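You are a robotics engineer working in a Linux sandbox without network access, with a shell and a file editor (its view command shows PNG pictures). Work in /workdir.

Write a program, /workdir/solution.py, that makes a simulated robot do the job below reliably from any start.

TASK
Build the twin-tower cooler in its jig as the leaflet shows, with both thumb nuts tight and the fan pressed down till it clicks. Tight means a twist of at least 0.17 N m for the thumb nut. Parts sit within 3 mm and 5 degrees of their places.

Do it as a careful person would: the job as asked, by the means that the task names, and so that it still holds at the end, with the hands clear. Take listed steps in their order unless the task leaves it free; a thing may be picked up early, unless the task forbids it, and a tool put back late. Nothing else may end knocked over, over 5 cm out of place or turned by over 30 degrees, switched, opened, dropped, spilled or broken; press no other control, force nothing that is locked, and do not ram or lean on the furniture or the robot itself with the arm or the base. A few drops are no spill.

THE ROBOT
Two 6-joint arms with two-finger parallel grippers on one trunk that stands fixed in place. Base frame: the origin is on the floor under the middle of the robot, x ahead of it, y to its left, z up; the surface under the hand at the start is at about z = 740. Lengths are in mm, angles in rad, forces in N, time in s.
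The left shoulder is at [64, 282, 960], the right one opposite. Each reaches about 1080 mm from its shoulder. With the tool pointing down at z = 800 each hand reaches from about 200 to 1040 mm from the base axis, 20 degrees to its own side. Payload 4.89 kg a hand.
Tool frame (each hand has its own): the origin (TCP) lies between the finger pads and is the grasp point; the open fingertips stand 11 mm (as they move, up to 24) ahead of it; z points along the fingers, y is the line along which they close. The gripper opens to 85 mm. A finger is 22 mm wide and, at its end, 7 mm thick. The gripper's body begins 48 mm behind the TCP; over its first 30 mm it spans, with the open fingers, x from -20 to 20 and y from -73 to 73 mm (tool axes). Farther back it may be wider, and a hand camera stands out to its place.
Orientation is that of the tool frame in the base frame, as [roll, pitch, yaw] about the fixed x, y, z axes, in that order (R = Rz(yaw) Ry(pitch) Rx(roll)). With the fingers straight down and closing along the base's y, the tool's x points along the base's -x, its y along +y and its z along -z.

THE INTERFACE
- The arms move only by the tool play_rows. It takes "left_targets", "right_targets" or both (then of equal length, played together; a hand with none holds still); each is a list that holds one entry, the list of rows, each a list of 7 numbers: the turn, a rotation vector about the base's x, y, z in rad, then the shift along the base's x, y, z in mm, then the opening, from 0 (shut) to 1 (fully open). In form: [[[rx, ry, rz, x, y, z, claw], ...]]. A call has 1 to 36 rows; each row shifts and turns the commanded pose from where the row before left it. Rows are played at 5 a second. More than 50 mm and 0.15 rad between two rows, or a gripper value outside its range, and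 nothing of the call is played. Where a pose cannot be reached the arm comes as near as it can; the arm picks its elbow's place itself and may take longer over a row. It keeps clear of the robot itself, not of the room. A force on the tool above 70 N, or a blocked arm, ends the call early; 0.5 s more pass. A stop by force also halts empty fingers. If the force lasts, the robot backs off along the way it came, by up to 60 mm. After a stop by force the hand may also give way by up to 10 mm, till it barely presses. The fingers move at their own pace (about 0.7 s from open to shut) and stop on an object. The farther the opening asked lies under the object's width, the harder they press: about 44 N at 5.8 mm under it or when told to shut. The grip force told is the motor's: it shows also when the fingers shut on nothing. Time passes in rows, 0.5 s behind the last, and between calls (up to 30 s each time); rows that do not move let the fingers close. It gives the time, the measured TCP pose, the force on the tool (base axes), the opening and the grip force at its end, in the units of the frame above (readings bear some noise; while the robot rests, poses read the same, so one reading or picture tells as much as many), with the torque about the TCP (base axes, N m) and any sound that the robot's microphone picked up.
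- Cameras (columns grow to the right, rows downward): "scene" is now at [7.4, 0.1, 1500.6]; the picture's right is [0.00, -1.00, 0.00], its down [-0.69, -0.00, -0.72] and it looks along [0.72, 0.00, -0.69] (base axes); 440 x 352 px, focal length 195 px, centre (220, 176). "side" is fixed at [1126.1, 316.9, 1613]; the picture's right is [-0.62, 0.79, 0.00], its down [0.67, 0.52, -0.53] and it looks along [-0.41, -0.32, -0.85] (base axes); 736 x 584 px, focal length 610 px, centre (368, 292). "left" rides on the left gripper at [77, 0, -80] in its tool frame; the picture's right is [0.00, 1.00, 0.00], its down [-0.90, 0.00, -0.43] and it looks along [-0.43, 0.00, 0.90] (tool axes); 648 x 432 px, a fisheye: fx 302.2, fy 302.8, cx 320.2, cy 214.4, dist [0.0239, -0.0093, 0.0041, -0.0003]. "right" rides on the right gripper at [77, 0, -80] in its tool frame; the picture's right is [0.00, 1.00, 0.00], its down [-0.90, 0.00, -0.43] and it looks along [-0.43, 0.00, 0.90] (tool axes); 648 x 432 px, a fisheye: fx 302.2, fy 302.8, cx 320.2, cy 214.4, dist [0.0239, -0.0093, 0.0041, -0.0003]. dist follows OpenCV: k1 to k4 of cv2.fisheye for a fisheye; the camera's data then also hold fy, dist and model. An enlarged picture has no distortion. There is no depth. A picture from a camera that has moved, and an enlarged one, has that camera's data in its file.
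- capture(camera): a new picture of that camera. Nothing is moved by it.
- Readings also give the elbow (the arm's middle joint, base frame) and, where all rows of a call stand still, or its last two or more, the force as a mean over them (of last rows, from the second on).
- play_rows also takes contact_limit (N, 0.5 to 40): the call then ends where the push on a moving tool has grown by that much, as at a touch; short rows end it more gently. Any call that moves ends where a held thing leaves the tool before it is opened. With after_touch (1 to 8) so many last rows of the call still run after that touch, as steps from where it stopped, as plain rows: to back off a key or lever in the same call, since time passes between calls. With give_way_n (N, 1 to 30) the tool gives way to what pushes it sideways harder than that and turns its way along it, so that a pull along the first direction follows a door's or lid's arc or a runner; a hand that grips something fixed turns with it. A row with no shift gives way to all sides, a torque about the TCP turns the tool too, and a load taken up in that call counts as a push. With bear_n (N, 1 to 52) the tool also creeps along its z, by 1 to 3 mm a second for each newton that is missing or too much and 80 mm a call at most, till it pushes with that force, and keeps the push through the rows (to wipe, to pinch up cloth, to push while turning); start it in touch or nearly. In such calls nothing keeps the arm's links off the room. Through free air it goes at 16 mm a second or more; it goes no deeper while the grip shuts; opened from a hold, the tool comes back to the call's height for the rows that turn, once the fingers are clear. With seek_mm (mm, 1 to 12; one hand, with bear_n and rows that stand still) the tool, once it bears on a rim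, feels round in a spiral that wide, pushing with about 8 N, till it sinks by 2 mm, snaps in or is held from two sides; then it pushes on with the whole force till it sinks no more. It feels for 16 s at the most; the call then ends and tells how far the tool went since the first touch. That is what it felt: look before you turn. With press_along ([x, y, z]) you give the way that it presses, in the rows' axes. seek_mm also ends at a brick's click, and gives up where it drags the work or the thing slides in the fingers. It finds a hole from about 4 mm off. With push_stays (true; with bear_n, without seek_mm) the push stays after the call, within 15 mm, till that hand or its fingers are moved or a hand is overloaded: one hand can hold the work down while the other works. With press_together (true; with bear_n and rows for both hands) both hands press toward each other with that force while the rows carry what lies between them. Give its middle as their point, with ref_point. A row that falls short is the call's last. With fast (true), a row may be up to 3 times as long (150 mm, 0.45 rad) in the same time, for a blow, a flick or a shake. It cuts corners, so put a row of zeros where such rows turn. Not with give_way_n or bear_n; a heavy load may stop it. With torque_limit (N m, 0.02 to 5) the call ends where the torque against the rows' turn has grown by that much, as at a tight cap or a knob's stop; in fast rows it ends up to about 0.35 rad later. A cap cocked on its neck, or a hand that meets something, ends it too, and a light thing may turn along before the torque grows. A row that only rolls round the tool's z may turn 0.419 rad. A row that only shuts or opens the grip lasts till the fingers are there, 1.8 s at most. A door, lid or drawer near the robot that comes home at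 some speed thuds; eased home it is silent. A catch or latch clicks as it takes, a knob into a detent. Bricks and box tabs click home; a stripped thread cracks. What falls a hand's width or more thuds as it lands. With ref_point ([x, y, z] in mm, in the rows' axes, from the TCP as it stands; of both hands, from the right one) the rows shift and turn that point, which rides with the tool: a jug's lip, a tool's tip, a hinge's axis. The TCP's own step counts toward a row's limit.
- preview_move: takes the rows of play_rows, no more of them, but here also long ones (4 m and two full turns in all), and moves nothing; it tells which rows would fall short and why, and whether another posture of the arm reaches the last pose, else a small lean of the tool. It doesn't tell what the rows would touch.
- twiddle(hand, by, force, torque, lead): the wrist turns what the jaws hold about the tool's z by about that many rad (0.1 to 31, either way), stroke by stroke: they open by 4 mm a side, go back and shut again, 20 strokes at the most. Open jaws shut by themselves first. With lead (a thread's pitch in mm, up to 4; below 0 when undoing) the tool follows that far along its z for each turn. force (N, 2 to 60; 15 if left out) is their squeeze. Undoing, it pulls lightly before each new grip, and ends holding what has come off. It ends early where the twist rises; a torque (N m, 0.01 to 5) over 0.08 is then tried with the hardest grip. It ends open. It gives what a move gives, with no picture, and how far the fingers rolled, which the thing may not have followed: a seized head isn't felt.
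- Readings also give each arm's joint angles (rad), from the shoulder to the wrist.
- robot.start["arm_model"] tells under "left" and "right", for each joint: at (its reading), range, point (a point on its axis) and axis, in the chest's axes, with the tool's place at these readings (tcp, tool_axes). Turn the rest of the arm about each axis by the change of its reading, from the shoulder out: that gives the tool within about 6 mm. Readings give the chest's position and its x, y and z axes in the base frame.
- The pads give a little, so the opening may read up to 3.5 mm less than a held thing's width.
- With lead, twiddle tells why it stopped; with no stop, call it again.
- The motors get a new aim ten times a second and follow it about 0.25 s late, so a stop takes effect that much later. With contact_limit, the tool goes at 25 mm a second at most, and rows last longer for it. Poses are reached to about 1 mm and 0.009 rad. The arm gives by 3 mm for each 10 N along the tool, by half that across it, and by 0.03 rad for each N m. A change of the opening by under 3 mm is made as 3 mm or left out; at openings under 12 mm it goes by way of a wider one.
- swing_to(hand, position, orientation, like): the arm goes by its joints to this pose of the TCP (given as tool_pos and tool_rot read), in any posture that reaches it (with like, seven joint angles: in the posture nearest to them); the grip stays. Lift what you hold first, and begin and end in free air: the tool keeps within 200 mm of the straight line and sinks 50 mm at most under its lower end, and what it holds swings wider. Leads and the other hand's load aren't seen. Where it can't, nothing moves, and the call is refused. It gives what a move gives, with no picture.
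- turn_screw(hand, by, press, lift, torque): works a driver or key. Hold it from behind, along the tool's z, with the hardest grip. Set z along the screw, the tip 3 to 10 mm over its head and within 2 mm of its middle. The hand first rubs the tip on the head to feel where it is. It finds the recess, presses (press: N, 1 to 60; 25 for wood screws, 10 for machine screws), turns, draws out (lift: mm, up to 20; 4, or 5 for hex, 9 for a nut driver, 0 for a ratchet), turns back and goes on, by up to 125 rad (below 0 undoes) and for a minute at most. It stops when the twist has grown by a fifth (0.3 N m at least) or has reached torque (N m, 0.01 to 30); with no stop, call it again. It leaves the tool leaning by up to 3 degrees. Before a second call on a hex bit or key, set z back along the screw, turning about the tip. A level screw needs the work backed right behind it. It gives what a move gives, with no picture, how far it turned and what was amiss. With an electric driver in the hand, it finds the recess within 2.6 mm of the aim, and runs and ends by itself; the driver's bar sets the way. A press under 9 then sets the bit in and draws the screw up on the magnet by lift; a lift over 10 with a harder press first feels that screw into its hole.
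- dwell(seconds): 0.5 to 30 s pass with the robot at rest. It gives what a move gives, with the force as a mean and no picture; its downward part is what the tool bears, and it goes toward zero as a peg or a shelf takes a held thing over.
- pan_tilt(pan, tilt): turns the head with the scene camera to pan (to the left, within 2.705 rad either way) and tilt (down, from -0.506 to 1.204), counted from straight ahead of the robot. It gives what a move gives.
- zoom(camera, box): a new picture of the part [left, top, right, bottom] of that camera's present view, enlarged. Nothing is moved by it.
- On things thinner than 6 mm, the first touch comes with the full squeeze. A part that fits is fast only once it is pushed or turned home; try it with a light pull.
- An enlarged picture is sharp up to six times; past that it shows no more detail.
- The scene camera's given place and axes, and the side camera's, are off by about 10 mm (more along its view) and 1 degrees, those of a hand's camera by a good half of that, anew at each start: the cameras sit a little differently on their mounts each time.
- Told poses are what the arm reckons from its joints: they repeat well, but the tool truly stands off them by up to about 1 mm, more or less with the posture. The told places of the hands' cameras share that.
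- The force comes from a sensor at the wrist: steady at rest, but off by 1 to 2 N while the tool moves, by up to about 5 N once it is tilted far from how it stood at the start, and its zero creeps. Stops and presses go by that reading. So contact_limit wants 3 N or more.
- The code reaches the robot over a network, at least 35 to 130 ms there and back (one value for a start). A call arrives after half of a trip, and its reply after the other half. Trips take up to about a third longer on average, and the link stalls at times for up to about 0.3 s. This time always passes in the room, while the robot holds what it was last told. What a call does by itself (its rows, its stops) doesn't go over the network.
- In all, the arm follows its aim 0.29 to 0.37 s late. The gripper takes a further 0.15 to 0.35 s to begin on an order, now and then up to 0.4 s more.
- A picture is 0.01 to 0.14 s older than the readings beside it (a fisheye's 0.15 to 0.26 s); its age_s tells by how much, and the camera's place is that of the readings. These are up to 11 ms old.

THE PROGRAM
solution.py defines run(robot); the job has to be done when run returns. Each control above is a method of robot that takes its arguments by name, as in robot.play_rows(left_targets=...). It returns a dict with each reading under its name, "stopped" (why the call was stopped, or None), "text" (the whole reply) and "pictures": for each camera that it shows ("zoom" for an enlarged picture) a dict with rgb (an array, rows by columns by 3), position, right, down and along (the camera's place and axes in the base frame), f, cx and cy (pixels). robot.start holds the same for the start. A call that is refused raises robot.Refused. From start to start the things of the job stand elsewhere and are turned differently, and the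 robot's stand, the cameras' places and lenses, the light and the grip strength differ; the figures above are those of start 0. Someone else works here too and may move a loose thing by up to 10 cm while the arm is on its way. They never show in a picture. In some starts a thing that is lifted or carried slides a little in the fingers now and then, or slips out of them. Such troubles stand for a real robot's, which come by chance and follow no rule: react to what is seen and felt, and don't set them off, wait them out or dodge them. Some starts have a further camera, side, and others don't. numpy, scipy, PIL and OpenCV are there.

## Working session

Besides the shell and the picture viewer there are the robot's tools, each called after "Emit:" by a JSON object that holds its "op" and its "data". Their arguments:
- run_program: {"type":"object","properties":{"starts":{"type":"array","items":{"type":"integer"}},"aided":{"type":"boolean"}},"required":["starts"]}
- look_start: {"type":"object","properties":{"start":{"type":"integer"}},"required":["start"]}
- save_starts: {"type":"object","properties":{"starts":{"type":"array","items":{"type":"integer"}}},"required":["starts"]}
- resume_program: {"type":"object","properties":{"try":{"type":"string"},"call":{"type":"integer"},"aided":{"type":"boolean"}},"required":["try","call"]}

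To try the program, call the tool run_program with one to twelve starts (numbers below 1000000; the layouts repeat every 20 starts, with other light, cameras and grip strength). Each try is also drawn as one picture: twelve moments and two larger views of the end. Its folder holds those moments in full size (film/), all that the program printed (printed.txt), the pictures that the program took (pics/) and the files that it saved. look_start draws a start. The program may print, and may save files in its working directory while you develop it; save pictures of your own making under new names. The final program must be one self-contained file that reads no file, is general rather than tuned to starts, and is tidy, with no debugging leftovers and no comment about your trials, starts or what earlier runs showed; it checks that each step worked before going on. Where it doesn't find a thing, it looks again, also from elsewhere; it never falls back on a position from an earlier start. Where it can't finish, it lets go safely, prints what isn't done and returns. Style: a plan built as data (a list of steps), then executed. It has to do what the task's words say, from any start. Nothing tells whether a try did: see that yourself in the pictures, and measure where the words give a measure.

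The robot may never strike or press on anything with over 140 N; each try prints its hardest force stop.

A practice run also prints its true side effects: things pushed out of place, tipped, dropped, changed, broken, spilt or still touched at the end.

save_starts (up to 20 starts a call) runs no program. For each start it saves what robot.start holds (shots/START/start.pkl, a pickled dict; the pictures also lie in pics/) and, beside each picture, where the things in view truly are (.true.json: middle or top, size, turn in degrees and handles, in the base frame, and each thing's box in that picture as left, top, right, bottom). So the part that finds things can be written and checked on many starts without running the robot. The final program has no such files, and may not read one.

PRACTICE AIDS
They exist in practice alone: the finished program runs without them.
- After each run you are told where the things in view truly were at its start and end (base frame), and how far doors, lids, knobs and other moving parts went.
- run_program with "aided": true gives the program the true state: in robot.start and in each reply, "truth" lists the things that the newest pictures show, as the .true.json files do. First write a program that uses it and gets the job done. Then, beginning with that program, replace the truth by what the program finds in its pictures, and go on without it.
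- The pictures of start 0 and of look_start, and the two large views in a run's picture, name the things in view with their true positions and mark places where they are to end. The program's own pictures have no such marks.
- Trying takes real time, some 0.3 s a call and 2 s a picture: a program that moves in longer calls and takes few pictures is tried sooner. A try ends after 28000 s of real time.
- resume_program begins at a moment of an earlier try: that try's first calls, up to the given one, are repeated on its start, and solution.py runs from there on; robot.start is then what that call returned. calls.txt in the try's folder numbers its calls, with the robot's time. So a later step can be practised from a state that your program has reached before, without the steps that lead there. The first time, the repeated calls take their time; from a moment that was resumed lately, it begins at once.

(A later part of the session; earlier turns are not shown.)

```bash
cd /workdir; cat src/d_search.py
```

```text
# ---------------------------------------------------------------- finding things by colour and outline

CHROMA = {'green': [(-0.35, -0.08), (0, 0), (0.12, 0.04)], 'pale': [(0.22, 0.11), (0.28, 0.07)],
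          'blue': [(-0.65, 0.53), (-0.1, 0.43), (0.15, 0.27)], 'copper': [(0.38, 0.05), (0.65, -0.12), (0.8, -0.35)],
          'brass': [(0.3, -0.05), (0.45, -0.2), (0.5, -0.8), (0.27, -0.4)], 'red': [(0.55, 0.05), (0.9, -0.05), (1.25, -0.45)],
          'orange': [(0.6, -0.3), (0.8, -0.65), (1.1, -0.9)]}
CELL = 2.5
VOXEL = CELL * np.array([1, 1, 2])
FARTHEST = 1060
FLAT = np.array([6, 6, 0.3, 0, 0, 0.1])
SNUG = np.array([2, 2, 1, 0.04, 0.04, 0.03])
LOOSE = np.array([6, 6, 8, 0.15, 0.15, 0.1])
MAT = np.dstack(np.meshgrid(np.arange(300, 1220, CELL), np.arange(-600, 600, CELL), indexing='ij'))


@functools.lru_cache(None)
def chroma_tables():
    """For each colour, how well each chroma (against the mat's, from -2 to 2) suits it."""
    grid = np.dstack(np.mgrid[-2:2:0.02, -2:2:0.02])
    away = {colour: np.min([np.linalg.norm(grid - p, axis=2) for a, b in zip(path, path[1:]) for p in np.linspace(a, b, 15)], 0)
            for colour, path in CHROMA.items()}
    nearest = np.min(list(away.values()), 0)
    slack = 0.02 + 0.2 * np.minimum(away['green'], away['pale'])
    return {colour: np.exp(-((d - nearest) / slack) ** 2).astype(np.float32) for colour, d in away.items()}


def likeness(view):
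    """For each colour, how well each pixel suits it."""
    light, red, blue = np.moveaxis(view.features, 2, 0)
    mat = (red < -0.12) & (blue < 0.06) & (light > 4.5)
    bright, *tint = np.median(view.features[mat], 0) if mat.sum() > 200 else (5.1, -0.24, -0.1)
    i, j = (np.clip((c - t + 2) / 0.02 + 0.5, 0, 199).astype(int) for c, t in zip((red, blue), tint))
    like = {colour: table[i, j] for colour, table in chroma_tables().items()}
    like['copper'] = np.maximum(like['copper'], 0.8 * like['brass'])
    for shiny in ('copper', 'brass'):
        like[shiny] = np.maximum(like[shiny], 0.5 * like['pale'] * (light > 5.45))
    like['black'] = np.maximum(like['pale'] * np.clip((bright - 0.2 - light) / 0.25, 0, 1), light < 3.8)
    like['pale'] = like['pale'] * (light > 4.0)
    like['fins'] = np.maximum(like['pale'], like['black'])
    like['print'] = 1 - like['green']
    like['mat'] = like['green'] * (red < tint[0] + 0.11)
    return {colour: np.float32(image) for colour, image in like.items()}


def silhouettes(view, posed, grow=0):
    """For each colour, the pixels that the solids of that colour cover."""
    masks = {}
    for shape, T in posed:
        for solid in shape.solids:
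            mask = masks.setdefault(solid.colour, np.zeros(view.size[::-1], np.uint8))
            outline = cv2.convexHull(view.project(apply(T, solid.points)).clip(-2e4, 2e4).round().astype(np.int32))
            cv2.fillConvexPoly(mask, outline, 1)
    return {colour: cv2.dilate(mask, np.ones((2 * grow + 1,) * 2)) for colour, mask in masks.items()}


@functools.lru_cache(None)
def stencil(kind, rest):
    """The lower part of a resting thing from above: its height, its pose, and weights for each colour and its rim."""
    T = kind.rests[rest]
    middle = apply(T, kind.shape.middle)[:2]
    reach = int(kind.shape.radius / CELL) + 4
    cells = np.dstack(np.mgrid[-reach:reach + 1, -reach:reach + 1]) * CELL + middle
    starts = apply(inv(T), np.c_[cells.reshape(-1, 2), np.full(cells.size // 2, 300)])
    entries = kind.shape.entries(starts, np.tile(-300 * T[2, :3], (len(starts), 1)))
    tops = 300 * (1 - entries.min(0).reshape(cells.shape[:2]))
    colours = np.array([str(s.colour) for s in kind.shape.solids])[entries.argmin(0).reshape(tops.shape)]
    covered = np.isfinite(tops)
    low = covered & (tops < tops[covered].min() + 45)
    masks = {c: (low & (colours == c)).astype(np.float32) for c in kind.colours if (low & (colours == c)).any()}
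    total = sum(np.sqrt(mask.sum()) for mask in masks.values())
    rim = cv2.dilate(low.astype(np.float32), np.ones((7, 7))) * ~covered
    return np.median(tops[low]), shift(*-middle) @ T, {c: m / np.sqrt(m.sum()) / total for c, m in masks.items()}, rim / rim.sum()


@functools.lru_cache(None)
def probes(kind):
    """Points in and just outside a thing, with the number of the colour to be found there and their weights."""
    shape, random = kind.shape, np.random.default_rng(0)
    points = random.uniform(shape.points.min(0) - 9, shape.points.max(0) + 9, (20000, 3))
    depths = np.array([solid.depth(points) for solid in shape.solids])
    colours = np.array([str(solid.colour) for solid in shape.solids])[depths.argmin(0)]
    inner = [points[(np.abs(depths.min(0) + 3) < 1.5) & (colours == c)][:60 // len(kind.colours)] for c in kind.colours]
    groups = [*inner, points[np.abs(depths.min(0) - 6) < 2][:60]]
    shares = [1 / len(inner)] * len(inner) + [-0.7]
    return (np.vstack(groups), np.hstack([[n] * len(group) for n, group in enumerate(groups)]),
            np.hstack([[share / len(group)] * len(group) for share, group in zip(shares, groups)]))


def relief(posed):
    """For each cell of the table, the height up to which the posed shapes fill it."""
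    tops = np.full(MAT.shape[:2], TABLE)
    for shape, T in posed:
        near = np.linalg.norm(MAT - apply(T, shape.middle)[:2], axis=2) < shape.radius
        starts = apply(inv(T), np.c_[MAT[near], np.full(near.sum(), TABLE + 300)])
        entries = shape.entries(starts, np.tile(-300 * T[2, :3], (len(starts), 1)), -1)
        tops[near] = np.maximum(tops[near], TABLE + 300 * (1 - entries.min(0)))
    return tops


def filling(kind, spaces, tops, spins, places):
    """For many poses: how well the thing fills, and no more than fills, the spaces of its colours, and its gap to the relief."""
    points, space, weights = probes(kind)
    points = points @ spins.as_matrix().transpose(0, 2, 1) + places[:, None]
    cells = ((points - (*MAT[0, 0], TABLE)) / VOXEL).round().astype(int)
    inside = cells.clip(0, np.array(spaces.shape[1:]) - 1)
    i, j, k = np.moveaxis(inside, 2, 0)
    return (spaces[space, i, j, k] * (inside == cells).all(2)) @ weights, (points[..., 2] - tops[i, j])[:, weights > 0].min(1) - 4


def meeting(shape, some, view, steps, spins, places):
    """For many poses: how well some of a shape's edge points run along the steps in a view."""
    at, axes, eyes = shape.at[some], spins.as_matrix().transpose(0, 2, 1), spins.inv().apply(view.pose[:3, 3] - places)
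    front1, front2 = (eyes @ n[some].T > (at * n[some]).sum(1) for n in (shape.n1, shape.n2))
    shown = np.where(shape.crease[some], front1 | front2, front1 ^ front2)
    uv, onward = (view.project(points @ axes + places[:, None]) for points in (at, at + shape.along[some]))
    along = ((onward - uv) @ (1, 1j)) ** 2
    return -((sample(steps, uv) @ (1, -1j) * along).real / (np.abs(along) + 1e-3) * shown).sum(1) / (shown.sum(1) + 3)


def climb(kind, seeds, spaces, tops, grains, most=6):
    """The best few of many random poses through the seed points, after each has climbed toward colours and edges."""
    shape, (points, _, weights), random = kind.shape, probes(kind), np.random.default_rng(len(seeds))
    odds = shape.weight * (0.15 + shape.crease)
    some = random.choice(len(odds), 70, p=odds / odds.sum())
    count = 1200 if grains else 4000
    spins = Rotation.from_quat(random.normal(size=(count, 4)))
    places = random.choice(seeds, count) - spins.apply(random.choice(points[weights > 0], count))
    places[:, 2] -= filling(kind, spaces, tops, spins, places)[1]
    for blur in (4, 2.5, 1.2):
        soft = [(view, cv2.GaussianBlur(steps, (0, 0), blur * scale) * np.float32(np.hypot(1, 0.8 * blur * scale))) for view, scale, steps in grains]
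        soft = [(view, steps / np.maximum(1, np.linalg.norm(steps, axis=2, keepdims=True) / 0.8)) for view, steps in soft]

        def score(*poses):
            filled, gap = filling(kind, spaces, tops, *poses)
            met = sum(meeting(shape, some, *each, *poses) / len(soft) for each in soft)
            return filled + 2 * met - 0.02 * np.maximum(np.abs(gap) - 3, 0)

        scores = score(spins, places)
        for stride in blur * np.geomspace(3, 0.8, 45):
            spun = Rotation.from_rotvec(random.normal(size=places.shape) * stride / shape.radius) * spins
            pivots = random.choice(points, len(places))
            moved = places + spins.apply(pivots) - spun.apply(pivots) + random.normal(size=places.shape) * stride / 3
            new = score(spun, moved)
            better = (new > scores)[:, None]
            spins = Rotation.from_quat(np.where(better, spun.as_quat(), spins.as_quat()))
            places, scores = np.where(better, moved, places), np.maximum(scores, new)
        keep = np.argsort(-scores)[:len(scores) * 2 // 3]
        spins, places = spins[keep], places[keep]
    found = []
    for T in map(frame, places, spins.as_matrix()):
        if len(found) < most and not any(kind.same(T, U, 10, 0.3) for U in found):
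            found.append(T)
    return found


def cell_of(point):
    return tuple(((point[:2] - MAT[0, 0]) / CELL).clip(0, np.array(MAT.shape[:2]) - 1).astype(int))


def spare_room(free, posed):
    """For each cell of the table, how far it is from cells that are not free or lie under one of the posed shapes."""
    free = free.copy()
    for shape, T in posed:
        cells = (apply(T, shape.points)[:, 1::-1] - MAT[0, 0, ::-1]) / CELL
        cv2.fillConvexPoly(free, cv2.convexHull(cells.astype(np.int32)), 0)
    return CELL * cv2.distanceTransform(free, cv2.DIST_L2, 5)


def correlate(image, weights, yaw):
    spin = cv2.getRotationMatrix2D((len(weights) // 2,) * 2, float(yaw), 1)
    return cv2.filter2D(image, -1, cv2.warpAffine(weights, spin, weights.shape), borderType=cv2.BORDER_CONSTANT)


class Search:
    """Looks for things on the mat, in those parts of some views that the known things leave unexplained."""

    def __init__(self, views, known=()):
        self.sharp, self.views, self.known = views, [view.halved() for view in views], []
        self.like = [likeness(view) for view in self.views]
        self.open = [1 - silhouettes(view, [(view.fingers, view.tool)], 2)[None].astype(np.float32) for view in self.views]
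        self.taken = [np.zeros_like(free) for free in self.open]
        self.mat = np.zeros(MAT.shape[:2], np.uint8)
        patches = cv2.findContours(self.bare('mat'), cv2.RETR_EXTERNAL, cv2.CHAIN_APPROX_SIMPLE)[0]
        if patches:
            cv2.fillConvexPoly(self.mat, cv2.convexHull(max(patches, key=cv2.contourArea)), 1)
        for shape, T in known:
            self.explain(shape, T)

    def explain(self, shape, T):
        """Take a thing as known: its pixels count as mat from now on, and but little for other things."""
        self.known.append((shape, T))
        if shape is LEAFLET.shape:
            self.mat[(spare_room(self.mat, [(BEHIND_LEAFLET, T)]) == 0) | (MAT[..., 0] > FARTHEST)] = 0
        for view, like, before in zip(self.views, self.like, self.taken):
            masks = silhouettes(view, [(shape, T)], 2)
            taken = np.max([mask if colour in (None, 'print') else mask * like[colour] for colour, mask in masks.items()], 0)
            after = np.maximum(before, 0.8 * taken, dtype=np.float32)
            like.update({c: np.maximum(image, after / 0.8) if c == 'green' else image * (1 - after) / (1 - before) for c, image in like.items()})
            before[:] = after

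    def bare(self, colour='green'):
        """The cells of the table that show the mat or a known thing."""
        green = self.from_above([colour], 0)[0][colour] > 0.6
        return cv2.morphologyEx(green.astype(np.uint8), cv2.MORPH_OPEN, np.ones((5, 5)))

    def from_above(self, colours, height, fewest=1):
        """How well each cell of a level plane suits each colour in the mean, and the mat at best, over all views."""
        grid, totals, empty = ((*MAT[0, 0], TABLE + height), CELL, MAT.shape[:2]), 0, 0
        for view, like, free in zip(self.views, self.like, self.open):
            layers = view.on_level(cv2.merge([free, *(free * like[c] for c in ('green', *colours))]), *grid)
            totals, empty = totals + layers, np.maximum(empty, layers[..., 1])
        return {c: totals[..., 2 + n] / np.maximum(totals[..., 0], fewest) for n, c in enumerate(colours)}, empty

    def guesses(self, kind, rest, most=12):
        """Rough poses at which the thing's stencil suits the colours best."""
        height, T, weights, rim = stencil(kind, rest)
        maps, empty = self.from_above(weights, height)
        yaws = np.arange(0, 360 / kind.turns if T[2, 2] > 0.99 else 360, 10)
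        if kind is LEAFLET:
            yaws = np.arange(-120, -59, 2.5)
        scores = [sum(correlate(maps[c], w, yaw) for c, w in weights.items()) * (0.15 + 0.85 * correlate(empty, rim, yaw))
                  for yaw in yaws]
        best, which = np.max(scores, 0) * self.mat, np.argmax(scores, 0)
        found = []
        while len(found) < most and best.max() > 0.2:
            cell = np.unravel_index(best.argmax(), best.shape)
            found.append(shift(*MAT[cell], TABLE) @ turn(z=np.radians(yaws[which[cell]])) @ T)
            best[np.linalg.norm(MAT - MAT[cell], axis=2) < max(22, kind.shape.radius / 3)] = 0
        return found

    def tumbles(self, kind):
        """Rough poses, any way up: all over the first known thing, and where the colours crowd most there and at two others."""
        layers = [self.from_above(kind.colours, height, 3)[0] for height in np.arange(0, 150, VOXEL[2])]
        spaces = np.array([[layer[c] ** 2 * self.mat for layer in layers] for c in kind.colours]).transpose(0, 2, 3, 1)
        spaces, radius = np.concatenate([spaces, spaces.max(0, keepdims=True)]), kind.shape.radius
        crowd = cv2.GaussianBlur(spaces[-1].max(2), (0, 0), radius / 2 / CELL)
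        things = [thing for thing in self.known if thing[0] is not LEAFLET.shape]
        main, others = (spare_room(np.ones_like(self.mat), posed) for posed in (things[:1], things[1:]))
        regions = [np.pad(main[..., None] == 0, ((0, 0), (0, 0), (6, 0)))]
        for away in (main, others, others):
            peak = np.unravel_index((crowd * (away < radius)).argmax(), crowd.shape)
            near = np.linalg.norm(MAT - MAT[peak], axis=2) < 1.3 * radius
            crowd[near] = 0
            space = spaces[-1] * near[..., None]
            regions.append(space > 0.5 * ndimage.minimum_filter(space, (2, 2, 1)).max())
        tops = relief(things)
        for seeds in (np.argwhere(region) * VOXEL + (*MAT[0, 0], TABLE) for region in regions if region.any()):
            yield from climb(kind, seeds, spaces, tops, [] if kind is PIPE else self.grains(kind, np.median(seeds, 0)))

    def grains(self, kind, place):
        """For the sharpest views of a place: the view, its pixels to a millimetre, and its steps that no known edge explains.

        A step is a pair of numbers, up to 1 long, that points at twice its angle in the picture.
        """
        found, leaflets = [], [thing for thing in self.known if thing[0] is LEAFLET.shape]
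        usable = [(view.picture['f'] / np.linalg.norm(view.pose[:3, 3] - place), view, like) for view, like in zip(self.views, self.like)
                  if view.clear(place + corners((-25, 25), (-25, 25), 0), leaflets).all()]
        for scale, view, like in sorted(usable, key=first)[-5:]:
            weight = 0.6 + 0.4 * cv2.dilate(np.max([like[c] for c in kind.colours], 0), np.ones((5, 5)))
            for shape, T in self.near(kind.shape, shift(*place), 100):
                edges = Edges(shape, T, view, 0)
                dashes = edges.local[:, None] + shape.along[edges.index, None] * [[-1.3], [1.3]]
                cv2.polylines(weight, view.project(apply(T, dashes)).round().astype(np.int32), False, 0.1, 2)
            step = (cv2.Sobel(view.features, -1, 1, 0) + 1j * cv2.Sobel(view.features, -1, 0, 1)) / 4
            square = (step * step).sum(2)
            square *= weight / (np.abs(square) + 0.15 ** 2)
            found.append((view, scale, np.dstack([square.real, square.imag])))
        return found

    def showing(self, shape, T):
        return [v for v in self.sharp if v.contains(v.project(apply(T, shape.points))).mean() > 0.3]

    def colour_share(self, shape, T):
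        """The share of a posed shape's pixels that have its colours; a part may be hidden, but no colour lacking."""
        suited, shown, whole, each = 0, 0, 1, 0
        for view, like, free, taken in zip(self.views, self.like, self.open, self.taken):
            masks = {c: mask * free for c, mask in silhouettes(view, [(shape, T)]).items() if c}
            covered = np.max(list(masks.values()), 0)
            suited += np.max([mask * like[c] for c, mask in masks.items()], 0).sum()
            shown, whole = shown + (covered * (1 - taken)).sum(), whole + covered.sum()
            each += np.array([((mask * like[c]).sum(), 0.15 * mask.sum() + 0.1) for c, mask in masks.items()])
        return suited / max(shown, 0.4 * whole) * min(1, *each[:, 0] / each[:, 1])

    def can_lie(self, kind, T):
        """Whether a posed thing is over the mat and rests on it or on known things, without being inside them."""
        points, _, weights = probes(kind)
        outer, inner = (np.min([at[:, 2] - TABLE, *(other.depth(apply(inv(U), at)) for other, U in self.near(kind.shape, T, 10))], 0)
                        for at in (apply(T, kind.shape.at), apply(T, points[weights > 0])))
        return self.mat[cell_of(apply(T, kind.shape.middle))] and outer.min() < 4 and (outer < -3).mean() < 0.04 and (inner < -1).mean() < 0.15

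    def near(self, shape, T, reach):
        middle = apply(T, shape.middle)
        return [(s, U) for s, U in self.known if np.linalg.norm(apply(U, s.middle) - middle) < s.radius + shape.radius + reach]

    def refined(self, kind, T, free):
        """How well the edges are borne out, and the pose, after fitting them."""
        views, near = self.showing(kind.shape, T), self.near(kind.shape, T, 100)
        for reach in (np.clip(kind.shape.radius / 4, 9, 20), 6, 3) if kind.shape.radius > 50 or free[3] else (9, 3):
            T, quality = fit(kind.shape, T, views, free, reach, near)
        return quality, T

    def at_hints(self, kind, hints):
        """Fitted poses near given ones."""
        for T in hints:
            if self.colour_share(kind.shape, T) > 0.3:
                yield self.refined(kind, T, FLAT if kind.lies_level(T) else SNUG)

    def at_rest(self, kind, rest=0):
        """Fitted poses in one of a thing's ways of lying on the table."""
        for T in self.guesses(kind, rest):
            if self.colour_share(kind.shape, T) > 0.33:
                spun = [nudged(T, np.r_[0, 0, 0, 0, 0, a], apply(T, kind.shape.middle)) for a in (0, np.pi / 2)]
                quality, T = max((self.refined(kind, U, FLAT) for U in spun[:1 + (kind in (PACK, COVER, HOLDER))]), key=first)
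                leaning = self.refined(kind, raised(T, 8), LOOSE) if kind is FAN else (0, T)
                yield max((quality, T), (leaning[0] - 0.03, leaning[1]), key=first)

    def anyhow(self, kind, hints):
        """Fitted poses of a thing that may lie any way up, and on top of others; the best are tried a little shifted too."""
        share, merit = functools.partial(self.colour_share, kind.shape), functools.partial(self.merit, kind)
        level = [found for rest in range(len(kind.rests)) for found in self.at_rest(kind, rest)]
        hints = sorted(hints, key=share)[-6:]
        tilted = [T @ nudged(np.eye(4), np.r_[0, 0, 0, 0.3 * axis], kind.shape.middle) for T in hints for axis in (X, -X, Y, -Y)]
        starts = [T for T in [*hints, *sorted(tilted, key=share)[-6:], *self.tumbles(kind)] if share(T) > 0.22]
        starts += [T @ twin for T in starts for twin in kind.twins] + [raised(T, 8) for _, T in level]
        leaning = [self.refined(kind, T, LOOSE) for T in starts]
        for _, T in sorted(leaning, key=merit)[-2:]:
            leaning += [self.refined(kind, T @ shift(*by * axis), LOOSE) for axis in (X, Y, Z) for by in (-11, 11)]
        return [(quality, T) for quality, T in level + [(q - 0.03, T) for q, T in leaning] if self.can_lie(kind, T)]

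    def merit(self, kind, fitted):
        """How well a fitted pose is borne out by edges and colours together."""
        quality, T = fitted
        return quality * np.sqrt(self.colour_share(kind.shape, T))

    def best(self, kind, candidates, count, least):
        """The scores and poses of up to so many things of a kind; those that score enough then count as known."""
        pool = list(candidates)
        while pool and count:
            score, T = max(((self.merit(kind, fitted), fitted[1]) for fitted in pool), key=first)
            yield score, T
            if score <= least:
                break
            self.explain(kind.shape, T)
            pool, count = [(q, U) for q, U in pool if clearance(kind.shape, U, [(kind.shape, T)], 0) >= 0 or self.can_lie(kind, U)], count - 1
```

```bash
cd /workdir; cat src/a_geom.py src/b_models.py
```

```text
import collections
import dataclasses
import functools
import itertools
import operator

import cv2
import numpy as np
from scipy import ndimage
from scipy.spatial import ConvexHull
from scipy.spatial.transform import Rotation

# ---------------------------------------------------------------- poses (4 x 4, mm and rad)

TABLE = 740.0
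HANDS = ('left', 'right')
STRETCH = 812.0


def frame(pos=(0, 0, 0), rot=None):
    T = np.eye(4)
    T[:3, 3] = pos
    if rot is not None:
        T[:3, :3] = rot
    return T


def shift(x=0.0, y=0.0, z=0.0):
    return frame((x, y, z))


def turn(x=0.0, y=0.0, z=0.0):
    """The turn by a rotation vector."""
    return frame(rot=cv2.Rodrigues(np.array([x, y, z], float))[0])


def raised(T, by):
    return shift(z=by) @ T


def drawn_back(T, by):
    return T @ shift(z=-by)


def inv(T):
    return frame(-T[:3, :3].T @ T[:3, 3], T[:3, :3].T)


def apply(T, points):
    return np.asarray(points, float) @ T[:3, :3].T + T[:3, 3]


def turn_between(A, B):
    """Rotation vector, in base axes, that takes the orientation of A to that of B."""
    return Rotation.from_matrix(B[:3, :3] @ A[:3, :3].T).as_rotvec()


def angle_between(A, B):
    return np.linalg.norm(turn_between(A, B))


def distance(A, B):
    return np.linalg.norm(A[:3, 3] - B[:3, 3])


def heading(T):
    return np.arctan2(T[1, 0], T[0, 0])


def unit(v):
    return v / np.maximum(np.linalg.norm(v, axis=-1, keepdims=True), 1e-9)


def wrap(angle):
    return (angle + np.pi) % (2 * np.pi) - np.pi


DOWN = turn(y=np.pi)


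# ---------------------------------------------------------------- shapes made of convex solids

class Solid:
    """Convex hull of points, as bounding planes and edges."""

    def __init__(self, points, colour=None):
        self.points, self.colour = np.array(points, float), colour
        hull = ConvexHull(self.points)
        self.planes = np.unique(hull.equations.round(5), axis=0)
        self.low, self.high, self.middle = self.points.min(0), self.points.max(0), self.points.mean(0)
        self.radius = np.linalg.norm(self.points - self.middle, axis=1).max()
        self.edges = []
        for i, corners in enumerate(hull.simplices):
            for k, j in enumerate(hull.neighbors[i]):
                n1, n2 = hull.equations[i, :3], hull.equations[j, :3]
                if i < j and n1 @ n2 < 0.9999:
                    self.edges.append((*self.points[np.delete(corners, k)], n1, n2))

    def depth(self, points):
        """How far points lie outside; below zero inside."""
        return (points @ self.planes[:, :3].T + self.planes[:, 3]).max(-1)

    def entry(self, starts, rays, grow):
        """Share of each ray after which it enters the solid; infinite where it misses."""
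        room = grow - starts @ self.planes[:, :3].T - self.planes[:, 3]
        rate = rays @ self.planes[:, :3].T
        t = room / np.where(np.abs(rate) < 1e-9, 1e-9, rate)
        enter = np.where(rate <= -1e-9, t, 0).max(1).clip(0)
        leave = np.where(rate > -1e-9, t, 1).min(1).clip(None, 1)
        return np.where(enter < leave, enter, np.inf)


def corners(x, y, z):
    return list(itertools.product(*(np.atleast_1d(v) for v in (x, y, z))))


def box(x, y, z, colour=None):
    return Solid(corners(x, y, z), colour)


def circle(middle, radius, axis=(0, 0, 1), sides=20):
    axis = unit(np.array(axis, float))
    u = unit(np.cross(axis, (0, 1, 0) if abs(axis[1]) < 0.9 else (1, 0, 0)))
    a = np.arange(sides)[:, None] * 2 * np.pi / sides
    return np.array(middle) + 1.006 * radius * (np.cos(a) * u + np.sin(a) * np.cross(axis, u))


def rod(x, y, profile, colour=None, sides=20):
    """Upright turned solid; the profile lists (height, radius)."""
    return Solid(np.vstack([circle((x, y, z), r, sides=sides) for z, r in profile]), colour)


def ring(middle, radius, normal=(0, 0, 1)):
    """A circle drawn on a face, such as a hole's rim."""
    points = circle(middle, radius, normal, 20 if radius < 10 else 48)
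    return [line(a, b, normal) for a, b in zip(points, np.roll(points, 1, 0))]


def line(a, b, normal=(0, 0, 1)):
    return tuple(np.array(v, float) for v in (a, b, normal, normal))


def mirrored(solids, x=True, y=True):
    signs = corners([1, -1] if x else 1, [1, -1] if y else 1, 1)
    return [Solid(s.points * sign, s.colour) for s in solids for sign in signs]


class Shape:
    """A thing's solids, with sample points along those of its edges that can show in a picture."""

    def __init__(self, solids, marks=(), spacing=2.5):
        self.solids, self.marks = solids, list(marks)
        self.points = np.vstack([s.points for s in solids])
        self.middle = (self.points.min(0) + self.points.max(0)) / 2
        self.radius = np.linalg.norm(self.points - self.middle, axis=1).max()
        self.middles, self.radii = np.array([s.middle for s in solids]), np.array([s.radius for s in solids])
        rows = []
        for a, b, n1, n2 in [e for s in solids for e in s.edges] + self.marks:
            length = np.linalg.norm(b - a)
            count = int(np.ceil(length / spacing))
            crease = n1 @ n2 < 0.85 or n1 @ n2 > 0.9999
            rows += [[*(a + (b - a) * (k + 0.5) / count), *unit(b - a), *n1, *n2, crease, length / count / spacing]
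                     for k in range(count)]
        rows = np.array(rows)
        at, n1, n2 = rows[:, 0:3], rows[:, 6:9], rows[:, 9:12]
        dot = (n1 * n2).sum(1, keepdims=True)
        past1, past2 = unit(n2 - dot * n1), unit(n1 - dot * n2)
        flush1 = self.inside(at + 0.3 * past1 - 0.05 * n1) & ~self.inside(at + 0.3 * past1 + 0.05 * n1)
        flush2 = self.inside(at + 0.3 * past2 - 0.05 * n2) & ~self.inside(at + 0.3 * past2 + 0.05 * n2)
        seam = (flush1 | flush2) & (dot[:, 0] < 0.9999)
        rows = rows[~seam]
        self.at, self.along, self.n1, self.n2 = np.split(rows[:, :12], 4, axis=1)
        self.crease, self.weight = rows[:, 12] > 0, rows[:, 13]

    def depth(self, points):
        return np.min([s.depth(points) for s in self.solids], axis=0)

    def inside(self, points):
        return self.depth(points) < 0

    def entries(self, starts, rays, grow=0.0):
        """For each solid and ray, the share of the ray after which it enters."""
        out, ways = np.full((len(self.solids), len(starts)), np.inf), unit(rays)
        ahead = self.middles @ ways.T - (starts * ways).sum(1)
        squared = (self.middles ** 2).sum(1)[:, None] - 2 * self.middles @ starts.T + (starts ** 2).sum(1)
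        reach = self.radii[:, None] + 2 * abs(grow)
        near = (squared - ahead ** 2 < reach ** 2) & (ahead > -reach)
        for i in np.flatnonzero(near.any(1)):
            out[i, near[i]] = self.solids[i].entry(starts[near[i]], rays[near[i]], grow)
        return out

    def hides(self, points, eye, grow):
        return np.isfinite(self.entries(points, eye - points, grow)).any(0)

    def gap(self, points, far):
        """Least distance of the points from the shape, or `far` if that is less."""
        points = points[np.linalg.norm(points - self.middle, axis=1) < self.radius + far]
        for solid in self.solids if len(points) else ():
            near = ((points > solid.low - far) & (points < solid.high + far)).all(1)
            if near.any():
                far = min(far, solid.depth(points[near]).min())
            if far < 0:
                break
        return far


def joined(posed):
    """One shape from several, each given with its pose."""
    return Shape([Solid(apply(T, s.points), s.colour) for shape, T in posed for s in shape.solids],
                 [(*apply(T, m[:2]), *np.array(m[2:]) @ T[:3, :3].T) for shape, T in posed for m in shape.marks])


def clearance(shape, T, others, far):
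    """Least gap between a posed shape and other posed shapes, or `far` if that is less."""
    for other, U in others:
        if far >= 0 and np.linalg.norm(apply(T, shape.middle) - apply(U, other.middle)) < shape.radius + other.radius + far:
            far = other.gap(apply(inv(U) @ T, shape.at), far)
            far = shape.gap(apply(inv(T) @ U, other.at), far) if far >= 0 else far
    return far


# ---------------------------------------------------------------- the things; origin under their middle

def slotted_posts(y, foot, top, colour):
    """Two facing posts, each a back wall and three teeth, that guide the legs of two pipes."""
    across = (y - 23, y + 23)
    solids = [Solid(corners((50.8, 59.1), across, (foot, top - 3)) + corners((53.1, 59.1), across, top), colour)]
    for low, high in ((-23, -15.4), (-6.6, 6.6), (15.4, 23)):
        narrow = (y + low + 1.8 * (low > -23), y + high - 1.8 * (high < 23))
        solids.append(Solid(corners((39, 50.8), (y + low, y + high), (foot, top - 3)) + corners((39, 50.8), narrow, top), colour))
    return mirrored(solids, y=False)


def grooved_plate(floor, grooved, ridge, colour):
    """Plate of the base or the clamp, with two grooves from height `grooved` to `ridge`."""
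    return [box((-18, 18), (-44, 44), (floor, grooved), colour),
            *(box((-18, 18), y, (grooved, ridge), colour) for y in ((-44, -16), (-6, 6), (16, 44)))]


def plate_pinches(height):
    """Ways to hold a grooved plate: across its width, or by its faces near an edge."""
    return [*((at, X, 36) for at in corners(0, (0, -30, 30), height)), *((at, Z, 10) for at in corners((-12, 12), (-22, 22), 5))]


def pin(foot, colour):
    return rod(0, 0, [(foot, 4), (foot + 7, 4), (foot + 10, 2.1)], colour)


def upside_down(thickness):
    return shift(z=thickness) @ turn(x=np.pi)


def bent_tube(path, radius, colour):
    """Mitred tube along a path in the x-z plane."""
    path = np.array(path, float)
    ways = unit(np.diff(path, axis=0))
    a = np.arange(16)[:, None] * np.pi / 8
    hoops = [at + 1.01 * radius * (np.cos(a) * np.cross(u + v, (0, 1, 0)) / (1 + u @ v) + np.sin(a) * (0, 1, 0))
             for at, u, v in zip(path, [ways[0], *ways], [*ways, ways[-1]])]
    return [Solid(np.vstack(pair), colour) for pair in zip(hoops, hoops[1:])]


class Kind:
    """A sort of thing.

    `pinches` lists (point, closing axis, width), `turns` tells how many yaws look alike, and `downs` lists the
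    directions in the thing that can point down when it lies on a level surface. `flips` lists the other ways
    up that are just the same, and `twins` those that only have much the same outline.
    """

    def __init__(self, name, shape, pinches=(), turns=2, downs=((0, 0, -1),), flips=(), twins=()):
        self.name, self.shape, self.pinches, self.turns, self.twins = name, shape, pinches, turns, twins
        self.alike = [turn(z=2 * np.pi * k / turns) @ flip for flip in (np.eye(4), *flips) for k in range(turns)]
        self.colours = sorted({s.colour for s in shape.solids} - {None})
        self.rests = [self.levelled(frame(rot=Rotation.align_vectors([(0, 0, -1)], [down])[0].as_matrix())) for down in downs]

    def levelled(self, T, level=0.0):
        """The pose, moved up or down till the thing's lowest point is at that level."""
        return shift(z=level - apply(T, self.shape.points)[:, 2].min()) @ T

    def same(self, T, U, mm, rad):
        """Whether two poses of the thing look alike, within limits."""
        return np.linalg.norm(apply(T - U, self.shape.middle)) < mm and any(angle_between(T @ A, U) < rad for A in self.alike)

    def lies_level(self, T):
        return any(T[2, :3] @ rest[2, :3] > 0.99999 for rest in self.rests)


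X, Y, Z = np.eye(3)
JIG = Kind('jig', Shape([
    box((-79.8, 79.8), (-61.9, 61.9), (0, 10), 'red'), *slotted_posts(0, 10, 54, 'red'),
    *mirrored([Solid(corners((18.6, 26), (30, 42), (10, 12.8)) + corners((20.9, 26), (30, 42), 16), 'red')]),
    *mirrored([Solid(corners((-14, 14), (44.6, 52), (10, 12.8)) + corners((-14, 14), (46.9, 52), 16), 'red')], x=False),
    *mirrored([box((76.5, 100), (-9.8, 9.8), (0, 13.6))], y=False)]))
BASE = Kind('grooved base', Shape([
    *grooved_plate(0, 5.5, 10, 'copper'), *mirrored([rod(0, 33, [(10, 3), (28.2, 3), (29, 2.2)])], x=False)]),
    [((0, 0, 20), Y, 72), *plate_pinches(5)], downs=[-Z, X, (19, 0, 15)], twins=[upside_down(10)])
PIPE = Kind('heat pipe', Shape([
    *bent_tube([(-46, 0, 98.6), (-46, 0, 12.7), (-37.3, 0, 4), (37.3, 0, 4), (46, 0, 12.7), (46, 0, 98.6)], 4, 'copper'),
    *mirrored([rod(46, 0, [(98.6, 4), (108, 1.8)], 'copper', 16)], y=False)]),
    [*((at, axis, 8) for at in corners((-46, 46), 0, (82, 50)) for axis in (X, Y)), ((0, 0, 4), Y, 8), ((0, 0, 4), Z, 8)], downs=[Y])
CLAMP = Kind('clamp block', Shape(
    [*grooved_plate(10, 3, 0, 'pale'), pin(10, 'pale')], ring((0, 33, 10), 3.4) + ring((0, -33, 10), 3.4)),
    [((0, 0, 14), Y, 8), ((0, 0, 14), X, 8), *plate_pinches(5)], downs=[-Z, X, (10, 0, 16)], twins=[upside_down(10)])
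NUT = Kind('thumb nut', Shape([rod(0, 0, [(0, 7.5), (12, 7.5)], 'brass'), rod(0, 0, [(12, 11.8), (22, 11.8)], 'brass', 32)]),
           [*(((0, 0, 17), turn(z=a)[:3, 1], 23.6) for a in np.arange(6) * np.pi / 6), ((0, 0, 11), Z, 22)], 24, [-Z, X, Z])
PACK = Kind('fin pack', Shape(
    [box((-25, 25), (-27.6, 27.6), (0, 30), 'fins')], [mark for y in (-11, 11) for mark in ring((0, y, 30), 5.7) + ring((0, y, 0), 5.7, -Z)]),
    [*(((0, 0, z), axis, width) for z in (18, 12) for axis, width in ((Y, 56), (X, 50))), ((0, 0, 15), Z, 30)],
    downs=[-Z, X, Y], flips=[upside_down(30)])
COVER = Kind('tower cover', Shape(
    [box((-25, 25), (-28, 28), (0, 14), 'blue')], ring((0, 11, 0), 5.7, -Z) + ring((0, -11, 0), 5.7, -Z)),
    [((0, 0, 7.5), Y, 56), ((0, 0, 7.5), X, 50), ((0, 0, 7), Z, 14)], downs=[-Z, X, Y, Z], twins=[upside_down(14)])
FAN = Kind('fan', Shape(
    [box((-18.8, 18.8), (-29.7, 29.7), (24.3, 83.7), 'black'), rod(0, 0, [(0, 10), (24.3, 10)], 'black'),
     box((-6.6, 6.6), (-12.6, 12.6), (83.7, 105.6), 'orange')], ring((18.9, 0, 54), 27.7, X) + ring((-18.9, 0, 54), 27.7, -X)),
    [((0, 0, 95), Y, 26), ((0, 0, 95), X, 13.2), ((0, 0, 54), Y, 60), ((0, 0, 70), X, 38)], downs=[X, -Z, Y])
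HOLDER = Kind('pipe holder', Shape([
    box((-64, 64), (-58, 58), (0, 8), 'pale'), *slotted_posts(33, 8, 40, 'pale'), *slotted_posts(-33, 8, 40, 'pale')]))
REST = Kind('fan rest', Shape([box((-36, 36), (-36, 36), (0, 16), 'pale'), pin(16, 'pale')]), turns=4)
LEAFLET = Kind('leaflet', Shape([Solid(corners((-210, 210), (-96.5, 96.5), 0) + corners((-210, 210), 38.5, 265), 'print')], spacing=6), turns=1)


def fingertip(width):
    """How far the fingertips stand ahead of the TCP at an opening."""
    return np.sqrt(57.15 ** 2 - (width / 2 - 5.3) ** 2) - 32.5


@functools.lru_cache(None)
def jaws(width):
    """The fingers and the palm at an opening, in the tool frame."""
    y, tip, pivot = width / 2, fingertip(width), -64 - 0.26 * width
    knuckle = corners((-13.5, 13.5), (y + 5, y + 31), tip - 45)
    finger = [box((-11, 11), (y, y + 7.5), (tip - 37.5, tip)),
              Solid(corners((-7, 7), (y + 7.5, y + 14), tip - 6) + knuckle),
              Solid(knuckle + corners((-19.5, 19.5), (y + 1, y + 14), tip - 46) + corners((-19.5, 19.5), (8, 20), -85)
                    + corners((-13.5, 13.5), 63 + 0.05 * width, (pivot - 6, pivot + 6)))]
    return Shape([*mirrored(finger, x=False), box((-20, 20), (-20, 20), (-101, -48))], spacing=4)


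WRIST = Shape([box((-20, 20), (-42, 42), (-110, -80)), box((-56, -37), (-16, 16), (-120, -82)), box((38, 98), (-14, 14), (-118, -82)),
               rod(0, 0, [(-101, 38), (-190, 42)], sides=8)], spacing=6)
BEHIND_LEAFLET = Shape([box((-260, 260), (-30, 600), (0, 1))], spacing=50)
JIG_ROOM = Shape([box((-80, 80), (-68, 68), (0, 150))], spacing=6)
```

```bash
cd /workdir; cat src/c_vision.py src/e_arm.py
```

```text
# ---------------------------------------------------------------- pictures and edge fitting

first, second = operator.itemgetter(0), operator.itemgetter(1)


def camera_pose(picture):
    axes = np.column_stack([picture[k] for k in ('right', 'down', 'along')])
    return frame(picture['position'], Rotation.from_matrix(axes).as_matrix())


def project(lens, pose, points):
    q = apply(inv(pose), points)
    xy = q[..., :2] / np.maximum(q[..., 2:], 1e-3)
    if lens.get('model') == 'fisheye':
        r = np.maximum(np.linalg.norm(xy, axis=-1, keepdims=True), 1e-9)
        a = np.arctan(r)
        xy = xy / r * a * np.polyval([*np.array(lens['dist'])[::-1], 1], a * a)
    return xy * [lens['f'], lens.get('fy', lens['f'])] + [lens['cx'] - 0.5, lens['cy'] - 0.5]


class View:
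    """A picture from a hand. `told` is the camera's pose as given, `mount` the correction found for it."""

    def __init__(self, picture, mount, tool, fingers):
        self.picture, self.mount, self.tool, self.fingers = picture, mount, tool, fingers
        self.told = camera_pose(picture)
        rgb = cv2.GaussianBlur(np.asarray(picture['rgb'], np.float32), (0, 0), 0.7)
        r, g, b = np.moveaxis(np.log(rgb + 25), 2, 0)
        self.features = np.dstack([(r + 2 * g + b) / 4, 1.2 * (r - g), 0.8 * (b - g)])
        self.size = np.array(rgb.shape[1::-1])

    @property
    def pose(self):
        return self.told @ self.mount

    def halved(self):
        lens = {key: self.picture[key] / 2 for key in ('f', 'cx', 'cy')}
        rgb = cv2.resize(np.asarray(self.picture['rgb']), None, fx=0.5, fy=0.5, interpolation=cv2.INTER_AREA)
        return View({**self.picture, **lens, 'rgb': rgb}, self.mount, self.tool, self.fingers)

    def project(self, points):
        return project(self.picture, self.pose, points)

    def on_level(self, image, corner, cell, shape):
        """An image of this view as it falls on a level grid of cells, with rows along x; zero outside the picture."""
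        f, cx, cy = (self.picture[key] for key in ('f', 'cx', 'cy'))
        grid = np.array([(0, cell, 0, 0), (cell, 0, 0, 0), (*corner, 1)]).T
        warp = np.array([(f, 0, cx - 0.5), (0, f, cy - 0.5), (0, 0, 1)]) @ inv(self.pose)[:3] @ grid
        return cv2.warpPerspective(image, warp, shape[::-1], flags=cv2.INTER_LINEAR | cv2.WARP_INVERSE_MAP)

    def contains(self, uv, margin=3):
        return ((uv > margin) & (uv < self.size - 1 - margin)).all(-1)

    def clear(self, points, others=()):
        """Which points lie in the picture with nothing known in front of them."""
        ok = self.contains(self.project(points))
        for shape, T in [(self.fingers, self.tool), *others]:
            back = inv(T)
            ok[ok] = ~shape.hides(apply(back, points[ok]), apply(back, self.pose[:3, 3]), 0.8)
        return ok


def sample(image, uv):
    uv = uv.astype(np.float32)
    return cv2.remap(image, uv[..., 0], uv[..., 1], cv2.INTER_LINEAR, borderMode=cv2.BORDER_REPLICATE)


class Edges:
    """The edges of a posed shape that one view should show, and the steps in the picture across each."""

    def __init__(self, shape, T, view, reach, others=()):
        eye = apply(inv(T), view.pose[:3, 3])
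        sight = unit(eye - shape.at)
        front1, front2 = (shape.n1 * sight).sum(1) > 0, (shape.n2 * sight).sum(1) > 0
        shown = np.where(shape.crease, front1 | front2, front1 ^ front2)
        shown[shown] = ~shape.hides(shape.at[shown], eye, -0.12)
        shown[shown] = apply(T, shape.at[shown])[:, 2] > TABLE - 3
        self.whole = shape.weight[shown].sum()
        shown[shown] = view.clear(apply(T, shape.at[shown]), others)
        self.view, self.index = view, np.flatnonzero(shown)
        self.local = shape.at[shown]
        if not len(self.local):
            return
        points = apply(T, self.local)
        self.uv = view.project(points)
        rate = np.stack([(view.project(points + 0.1 * e) - self.uv) / 0.1 for e in np.eye(3)], -1)
        along = np.einsum('nij,nj->ni', rate, shape.along[shown] @ T[:3, :3].T)
        self.across = unit(along[:, ::-1] * [1, -1])
        self.slope = np.einsum('ni,nij->nj', self.across, rate)
        self.scale = np.median(np.linalg.norm(self.slope, axis=1))
        self.weight = shape.weight[shown] * np.minimum(1, 1.3 * np.linalg.norm(along, axis=1) / self.scale)
        self.span = int(np.ceil(reach * self.scale)) + 3
        offsets = np.arange(-self.span - 1, self.span + 2)
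        grid = self.uv[:, None] + offsets[None, :, None] * self.across[:, None]
        stride = np.clip(0.5 * self.scale, 0.8, 1.5)
        profile = np.mean([sample(view.features, grid + k * stride * unit(along)[:, None]) for k in (-2, -1, 0, 1, 2)], 0)
        self.steps = np.linalg.norm(profile[:, 2:] - profile[:, :-2], axis=2)
        low, mid, high = self.steps[:, :-2], self.steps[:, 1:-1], self.steps[:, 2:]
        place = offsets[2:-2] + 0.5 * (low - high) / np.minimum(low - 2 * mid + high, -1e-6)
        strength = np.where((mid > low) & (mid >= high), mid ** 2 / (mid ** 2 + 0.1 ** 2), 0)
        best = np.argsort(-strength, 1)[:, :6]
        self.places = np.take_along_axis(place, best, 1)
        self.strengths = np.take_along_axis(strength, best, 1)

    def match(self, T, blur):
        """Miss (px) of each edge point from the steps near it, and how much that is to be trusted."""
        moved = ((self.view.project(apply(T, self.local)) - self.uv) * self.across).sum(1)
        misses = self.places - moved[:, None]
        sigma = np.hypot(blur * self.scale, 0.7)
        likely = self.strengths * np.exp(-0.5 * (misses / sigma) ** 2)
        total = likely.sum(1) + 1e-9
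        return (likely * misses).sum(1) / total, total / (total + 0.15)

    def jacobian(self, T, pivot):
        points = apply(T, self.local)
        return np.hstack([self.slope, np.cross(points - pivot, self.slope)])


def nudged(T, step, pivot):
    return shift(*(pivot + step[:3])) @ turn(*step[3:]) @ shift(*-pivot) @ T


def fit(shape, T, views, free, reach=3.0, others=(), mount_free=None):
    """Pose at which the shape's edges best meet the pictures, with the share of them that is borne out.

    The columns of `free` are the motions allowed (shift and turn in base axes), each as large as it is
    unsure. With `mount_free` the camera's correction, which the views share, is found along with it.
    """
    free = np.diag(free) if np.ndim(free) == 1 else free
    mount_free = np.zeros(6) if mount_free is None else np.asarray(mount_free)
    n = free.shape[1]
    gone = np.zeros(n + 6)
    sets = []
    for blur in (reach / 2, reach / 4, min(reach / 8, 0.3)):
        sets = [e for e in (Edges(shape, T, v, max(2.5 * blur, 1.0), others) for v in views) if len(e.local)]
        for sharpness in (1, 1, 0.8, 0.8, 0.6, 0.6):
            pivot = apply(T, shape.middle)
            lhs, rhs = np.eye(n + 6), -gone
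            for e in sets:
                miss, trust = e.match(T, blur * sharpness)
                camera = e.view.pose
                by_camera = -e.jacobian(T, camera[:3, 3]) @ np.kron(np.eye(2), camera[:3, :3])
                J = np.hstack([e.jacobian(T, pivot) @ free, by_camera * mount_free])
                w = trust * e.weight / 4
                lhs, rhs = lhs + (J.T * w) @ J, rhs + (J.T * w) @ miss
            step = np.linalg.solve(lhs, rhs)
            gone += step
            T = nudged(T, free @ step[:n], pivot)
            if mount_free.any():
                change = step[n:] * mount_free
                views[0].mount[:] = views[0].mount @ shift(*change[:3]) @ turn(*change[3:])
    seen = sum(e.weight.sum() for e in sets)
    if seen < 0.15 * sum(e.whole for e in sets) + 3:
        return T, 0.0
    return T, sum((e.match(T, 0.2)[1] * e.weight).sum() for e in sets) / seen


def scan(shape, T, view, span, about, others):
    """Of the poses within a span of T, in the axes of the pose `about`, a few whose edges meet the strongest steps."""
    edges = Edges(shape, T, view, 0, others)
    if not len(edges.local):
        return []
    lever = np.linalg.norm(apply(T, edges.local) - about[:3, 3], axis=1).mean()
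    pitch = 1.25 / np.repeat([1, lever], 3)
    grid = np.array(list(itertools.product(*(np.arange(-n, n + 1) for n in np.round(span / pitch)))))
    moves = np.tile(np.eye(4), (len(grid), 1, 1))
    moves[:, :3, 3], moves[:, :3, :3] = (grid * pitch)[:, :3], Rotation.from_rotvec((grid * pitch)[:, 3:]).as_matrix()
    poses = about @ moves @ inv(about) @ T
    some = slice(None, None, 1 + len(edges.local) // 200)
    soft, across = cv2.GaussianBlur(view.features, (0, 0), 0.45 * edges.scale), 0.7 * edges.scale * edges.across[some]

    def score(batch):
        uv = view.project(edges.local[some] @ batch[:, :3, :3].transpose(0, 2, 1) + batch[:, None, :3, 3])
        steps = ((sample(soft, uv + across) - sample(soft, uv - across)) ** 2).sum(2)
        return steps / (steps + 0.12 ** 2) @ edges.weight[some]

    scores, found = np.hstack([score(batch) for batch in np.array_split(poses, 1 + len(poses) // 500)]), []
    for _ in range(5):
        found.append(poses[scores.argmax()])
        scores[np.abs(grid - grid[scores.argmax()]).max(1) < 2] = 0
    return found


def locate(shape, T, view, slack, span, others=(), about=None):
    """Pose of a thing expected at T, and how well it is seen: within the slack, unless one within the span suits clearly better."""
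    about = shift(*apply(T, shape.middle)) if about is None else about
    axes, span = np.kron(np.eye(2), about[:3, :3]), np.array(span, float)
    near, quality = fit(shape, T, [view], axes * slack, 2, others)
    fits = [fit(shape, U, [view], axes * np.maximum(slack, span / 6), 1.6, others) for U in scan(shape, T, view, span, about, others)]
    far, better = max(fits, key=second, default=(T, 0))
    return (far, better) if better > quality + 0.07 else (near, quality)


def evidence(shape, T, view, others):
    """How much more of a posed shape's edges is borne out by a picture than not."""
    edges = Edges(shape, T, view, 1, others)
    return (edges.match(T, 0.3)[1] - 0.5) @ edges.weight if len(edges.local) else 0.0




# ---------------------------------------------------------------- the arms

class Setback(Exception):
    """A step did not go as it should."""


def stance(T):
    """A tool pose as six numbers: its turn away from pointing down, and its place."""
    return np.r_[turn_between(DOWN, T), T[:3, 3]]


def between(A, B, step=40.0):
    """Poses from A to B, one row apart, that never wind the wrist through a half turn."""
    a, b = stance(A), stance(B)
    count = int(max(1, np.ceil(distance(A, B) / step), np.ceil(np.linalg.norm((b - a)[:3]) / 0.14)))
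    return [shift(*s[3:]) @ turn(*s[:3]) @ DOWN for s in np.linspace(a, b, count + 1)[1:]]


class Arm:
    """One arm with its gripper and camera; `readings` is shared by both arms."""

    def __init__(self, robot, readings, side):
        self.robot, self.readings, self.side = robot, readings, side
        self.sign = 1 if side == 'left' else -1
        self.shoulder = np.add(robot.start['chest position'], robot.start['arm_model'][side]['point'][0])
        self.home = shift(400, self.sign * 520, 1100) @ DOWN
        self.lens, self.mount = robot.start['pictures'][side], np.eye(4)
        self.opening, self.offset = 85.0, np.zeros(3)
        self.eye = inv(self.pose) @ camera_pose(self.lens)

    def read(self, name):
        return np.array(self.readings[f'{self.side}_{name}'], float)

    @property
    def pose(self):
        return frame(self.read('tool_pos') - self.offset, Rotation.from_euler('xyz', self.read('tool_rot')).as_matrix())

    @property
    def width(self):
        return float(self.read('gripper_width'))

    def align(self, views):
        """Find the level offset of the tool's readings from the camera's, from pictures at several turns of the hand."""
        lhs = np.vstack([np.c_[view.tool[:3, :3], -np.eye(3, 2)] for view in views])
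        self.offset[:2] += np.linalg.lstsq(lhs, np.hstack([(view.told - view.tool)[:3, 3] for view in views]), rcond=None)[0][3:]

    def wrist(self, T):
        """For tool poses: how far the elbow is stretched (mm; infinite out of range), and points along the wrist."""
        along = T[..., :3, 2]
        centre = T[..., :3, 3] - 242 * along
        dx, dy, _ = np.moveaxis(centre - self.shoulder, -1, 0)
        pan = np.arctan2(dy, dx) + self.sign * np.arcsin(134 / np.maximum(np.hypot(dx, dy), 134))
        side = np.stack([-np.sin(pan), np.cos(pan), 0 * pan], -1)
        outward = unit(np.cross(along, side))
        first = centre - 100 * outward
        forearm = first + self.sign * 134 * side
        stretch = np.linalg.norm(forearm - self.shoulder, axis=-1)
        fine = (stretch > 230) & (np.abs((along * side).sum(-1)) < 0.9) & ((T[..., :3, 0] * outward).sum(-1) < 0.94)
        fine &= (np.einsum('...ij,ij', T[..., :3, :3], DOWN[:3, :3]) > -0.4) & (first[..., 2] > TABLE + 90)
        idle = np.linspace(self.shoulder[:2], self.home[:2, 3], 4) * (1, -1)
        fine &= np.linalg.norm(centre[..., None, :2] - idle, axis=-1).min(-1) > 290
        return np.where(fine, stretch, np.inf), np.stack([centre, first, (first + forearm) / 2, forearm], -2)

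    def reaches(self, *poses):
        return self.wrist(np.array(poses))[0].max() < STRETCH

    def within_reach(self, T):
        """The pose, drawn toward the shoulder as far as is needed."""
        inward = unit((self.shoulder - T[:3, 3]) * (1, 1, 0))
        return next((U for U in (shift(*by * inward) @ T for by in range(0, 200, 10)) if self.reaches(U)), T)

    def call(self, control, **arguments):
        reply = getattr(self.robot, control)(**arguments)
        self.readings.update(reply)
        return reply

    def row(self, spin=(0, 0, 0), way=(0, 0, 0)):
        return [*map(float, spin), *map(float, way), float(np.clip(self.opening / 85, 0, 1))]

    def rows(self, goals, step=40.0):
        poses = [self.pose]
        for goal in goals:
            poses += between(poses[-1], goal, step)
        return [self.row(turn_between(A, B), (B - A)[:3, 3]) for A, B in zip(poses, poses[1:])]

    def play(self, rows, **options):
        """Play rows; gives why they were stopped, or None."""
        for first in range(0, len(rows), 36):
            stopped = self.call('play_rows', **{f'{self.side}_targets': [rows[first:first + 36]]}, **options)['stopped']
            if stopped and 'left the tool' in stopped:
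                raise Setback(f'a part slipped out of the {self.side} hand')
            if stopped:
                return stopped

    def go(self, *goals, step=40.0):
        stopped = self.play(self.rows(goals, step) + [self.row()] * 2)
        if not stopped and distance(self.pose, goals[-1]) > 2.5:
            stopped = self.play(self.rows(goals[-1:], 10) + [self.row()] * 2)
        if stopped or distance(self.pose, goals[-1]) > 8:
            raise Setback(f'the {self.side} arm did not get there ({stopped})')

    def feel(self, *goals, step=5.0, limit=8.0):
        """Move gently, and stop at a touch."""
        return self.play(self.rows(goals, step), contact_limit=limit)

    def slide(self, level, near=1.0):
        """Move gently up or down to a level; after a touch go on from where the arm has given way, while that gains ground."""
        for _ in range(8):
            before = self.pose[2, 3]
            stopped = self.feel(raised(self.pose, level - before), step=3)
            if not stopped or abs(self.pose[2, 3] - level) < near or abs(self.pose[2, 3] - before) < 0.7:
                break

    def grip(self, opening):
        self.opening = opening
        self.play([self.row()])
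        self.play([self.row()] * 2)

    def viewpoints(self, point, away, yaw):
        """Tool poses within reach from which the camera sees a point, the most upright first."""
        across = np.cross(unit((point - self.shoulder) * (1, 1, 0)), Z)
        for lean in np.arange(0, 0.9, 0.1):
            R = turn(*lean * across) @ turn(z=yaw) @ DOWN
            T = shift(*point) @ R @ shift(*-(self.eye[:3, 3] + away * unit(np.array([-0.15, 0, 1]))))
            if self.reaches(T):
                yield T

    def zoom(self, box):
        picture = self.call('zoom', camera=self.side, box=[int(v) for v in box])['pictures']['zoom']
        return View(picture, self.mount, self.pose, jaws(round(self.width)))

    def look(self, points):
        """An enlarged picture of the place where these points are."""
        uv = project(self.lens, self.pose @ self.eye @ self.mount, points)
        size = np.array(self.lens['rgb'].shape[1::-1])
        half = np.minimum(np.maximum(np.ptp(uv, axis=0).max() / 2 + 20, 90), size / 2)
        middle = np.clip((uv.min(0) + uv.max(0)) / 2, half, size - half)
        return self.zoom([*(middle - half), *(middle + half)])
```

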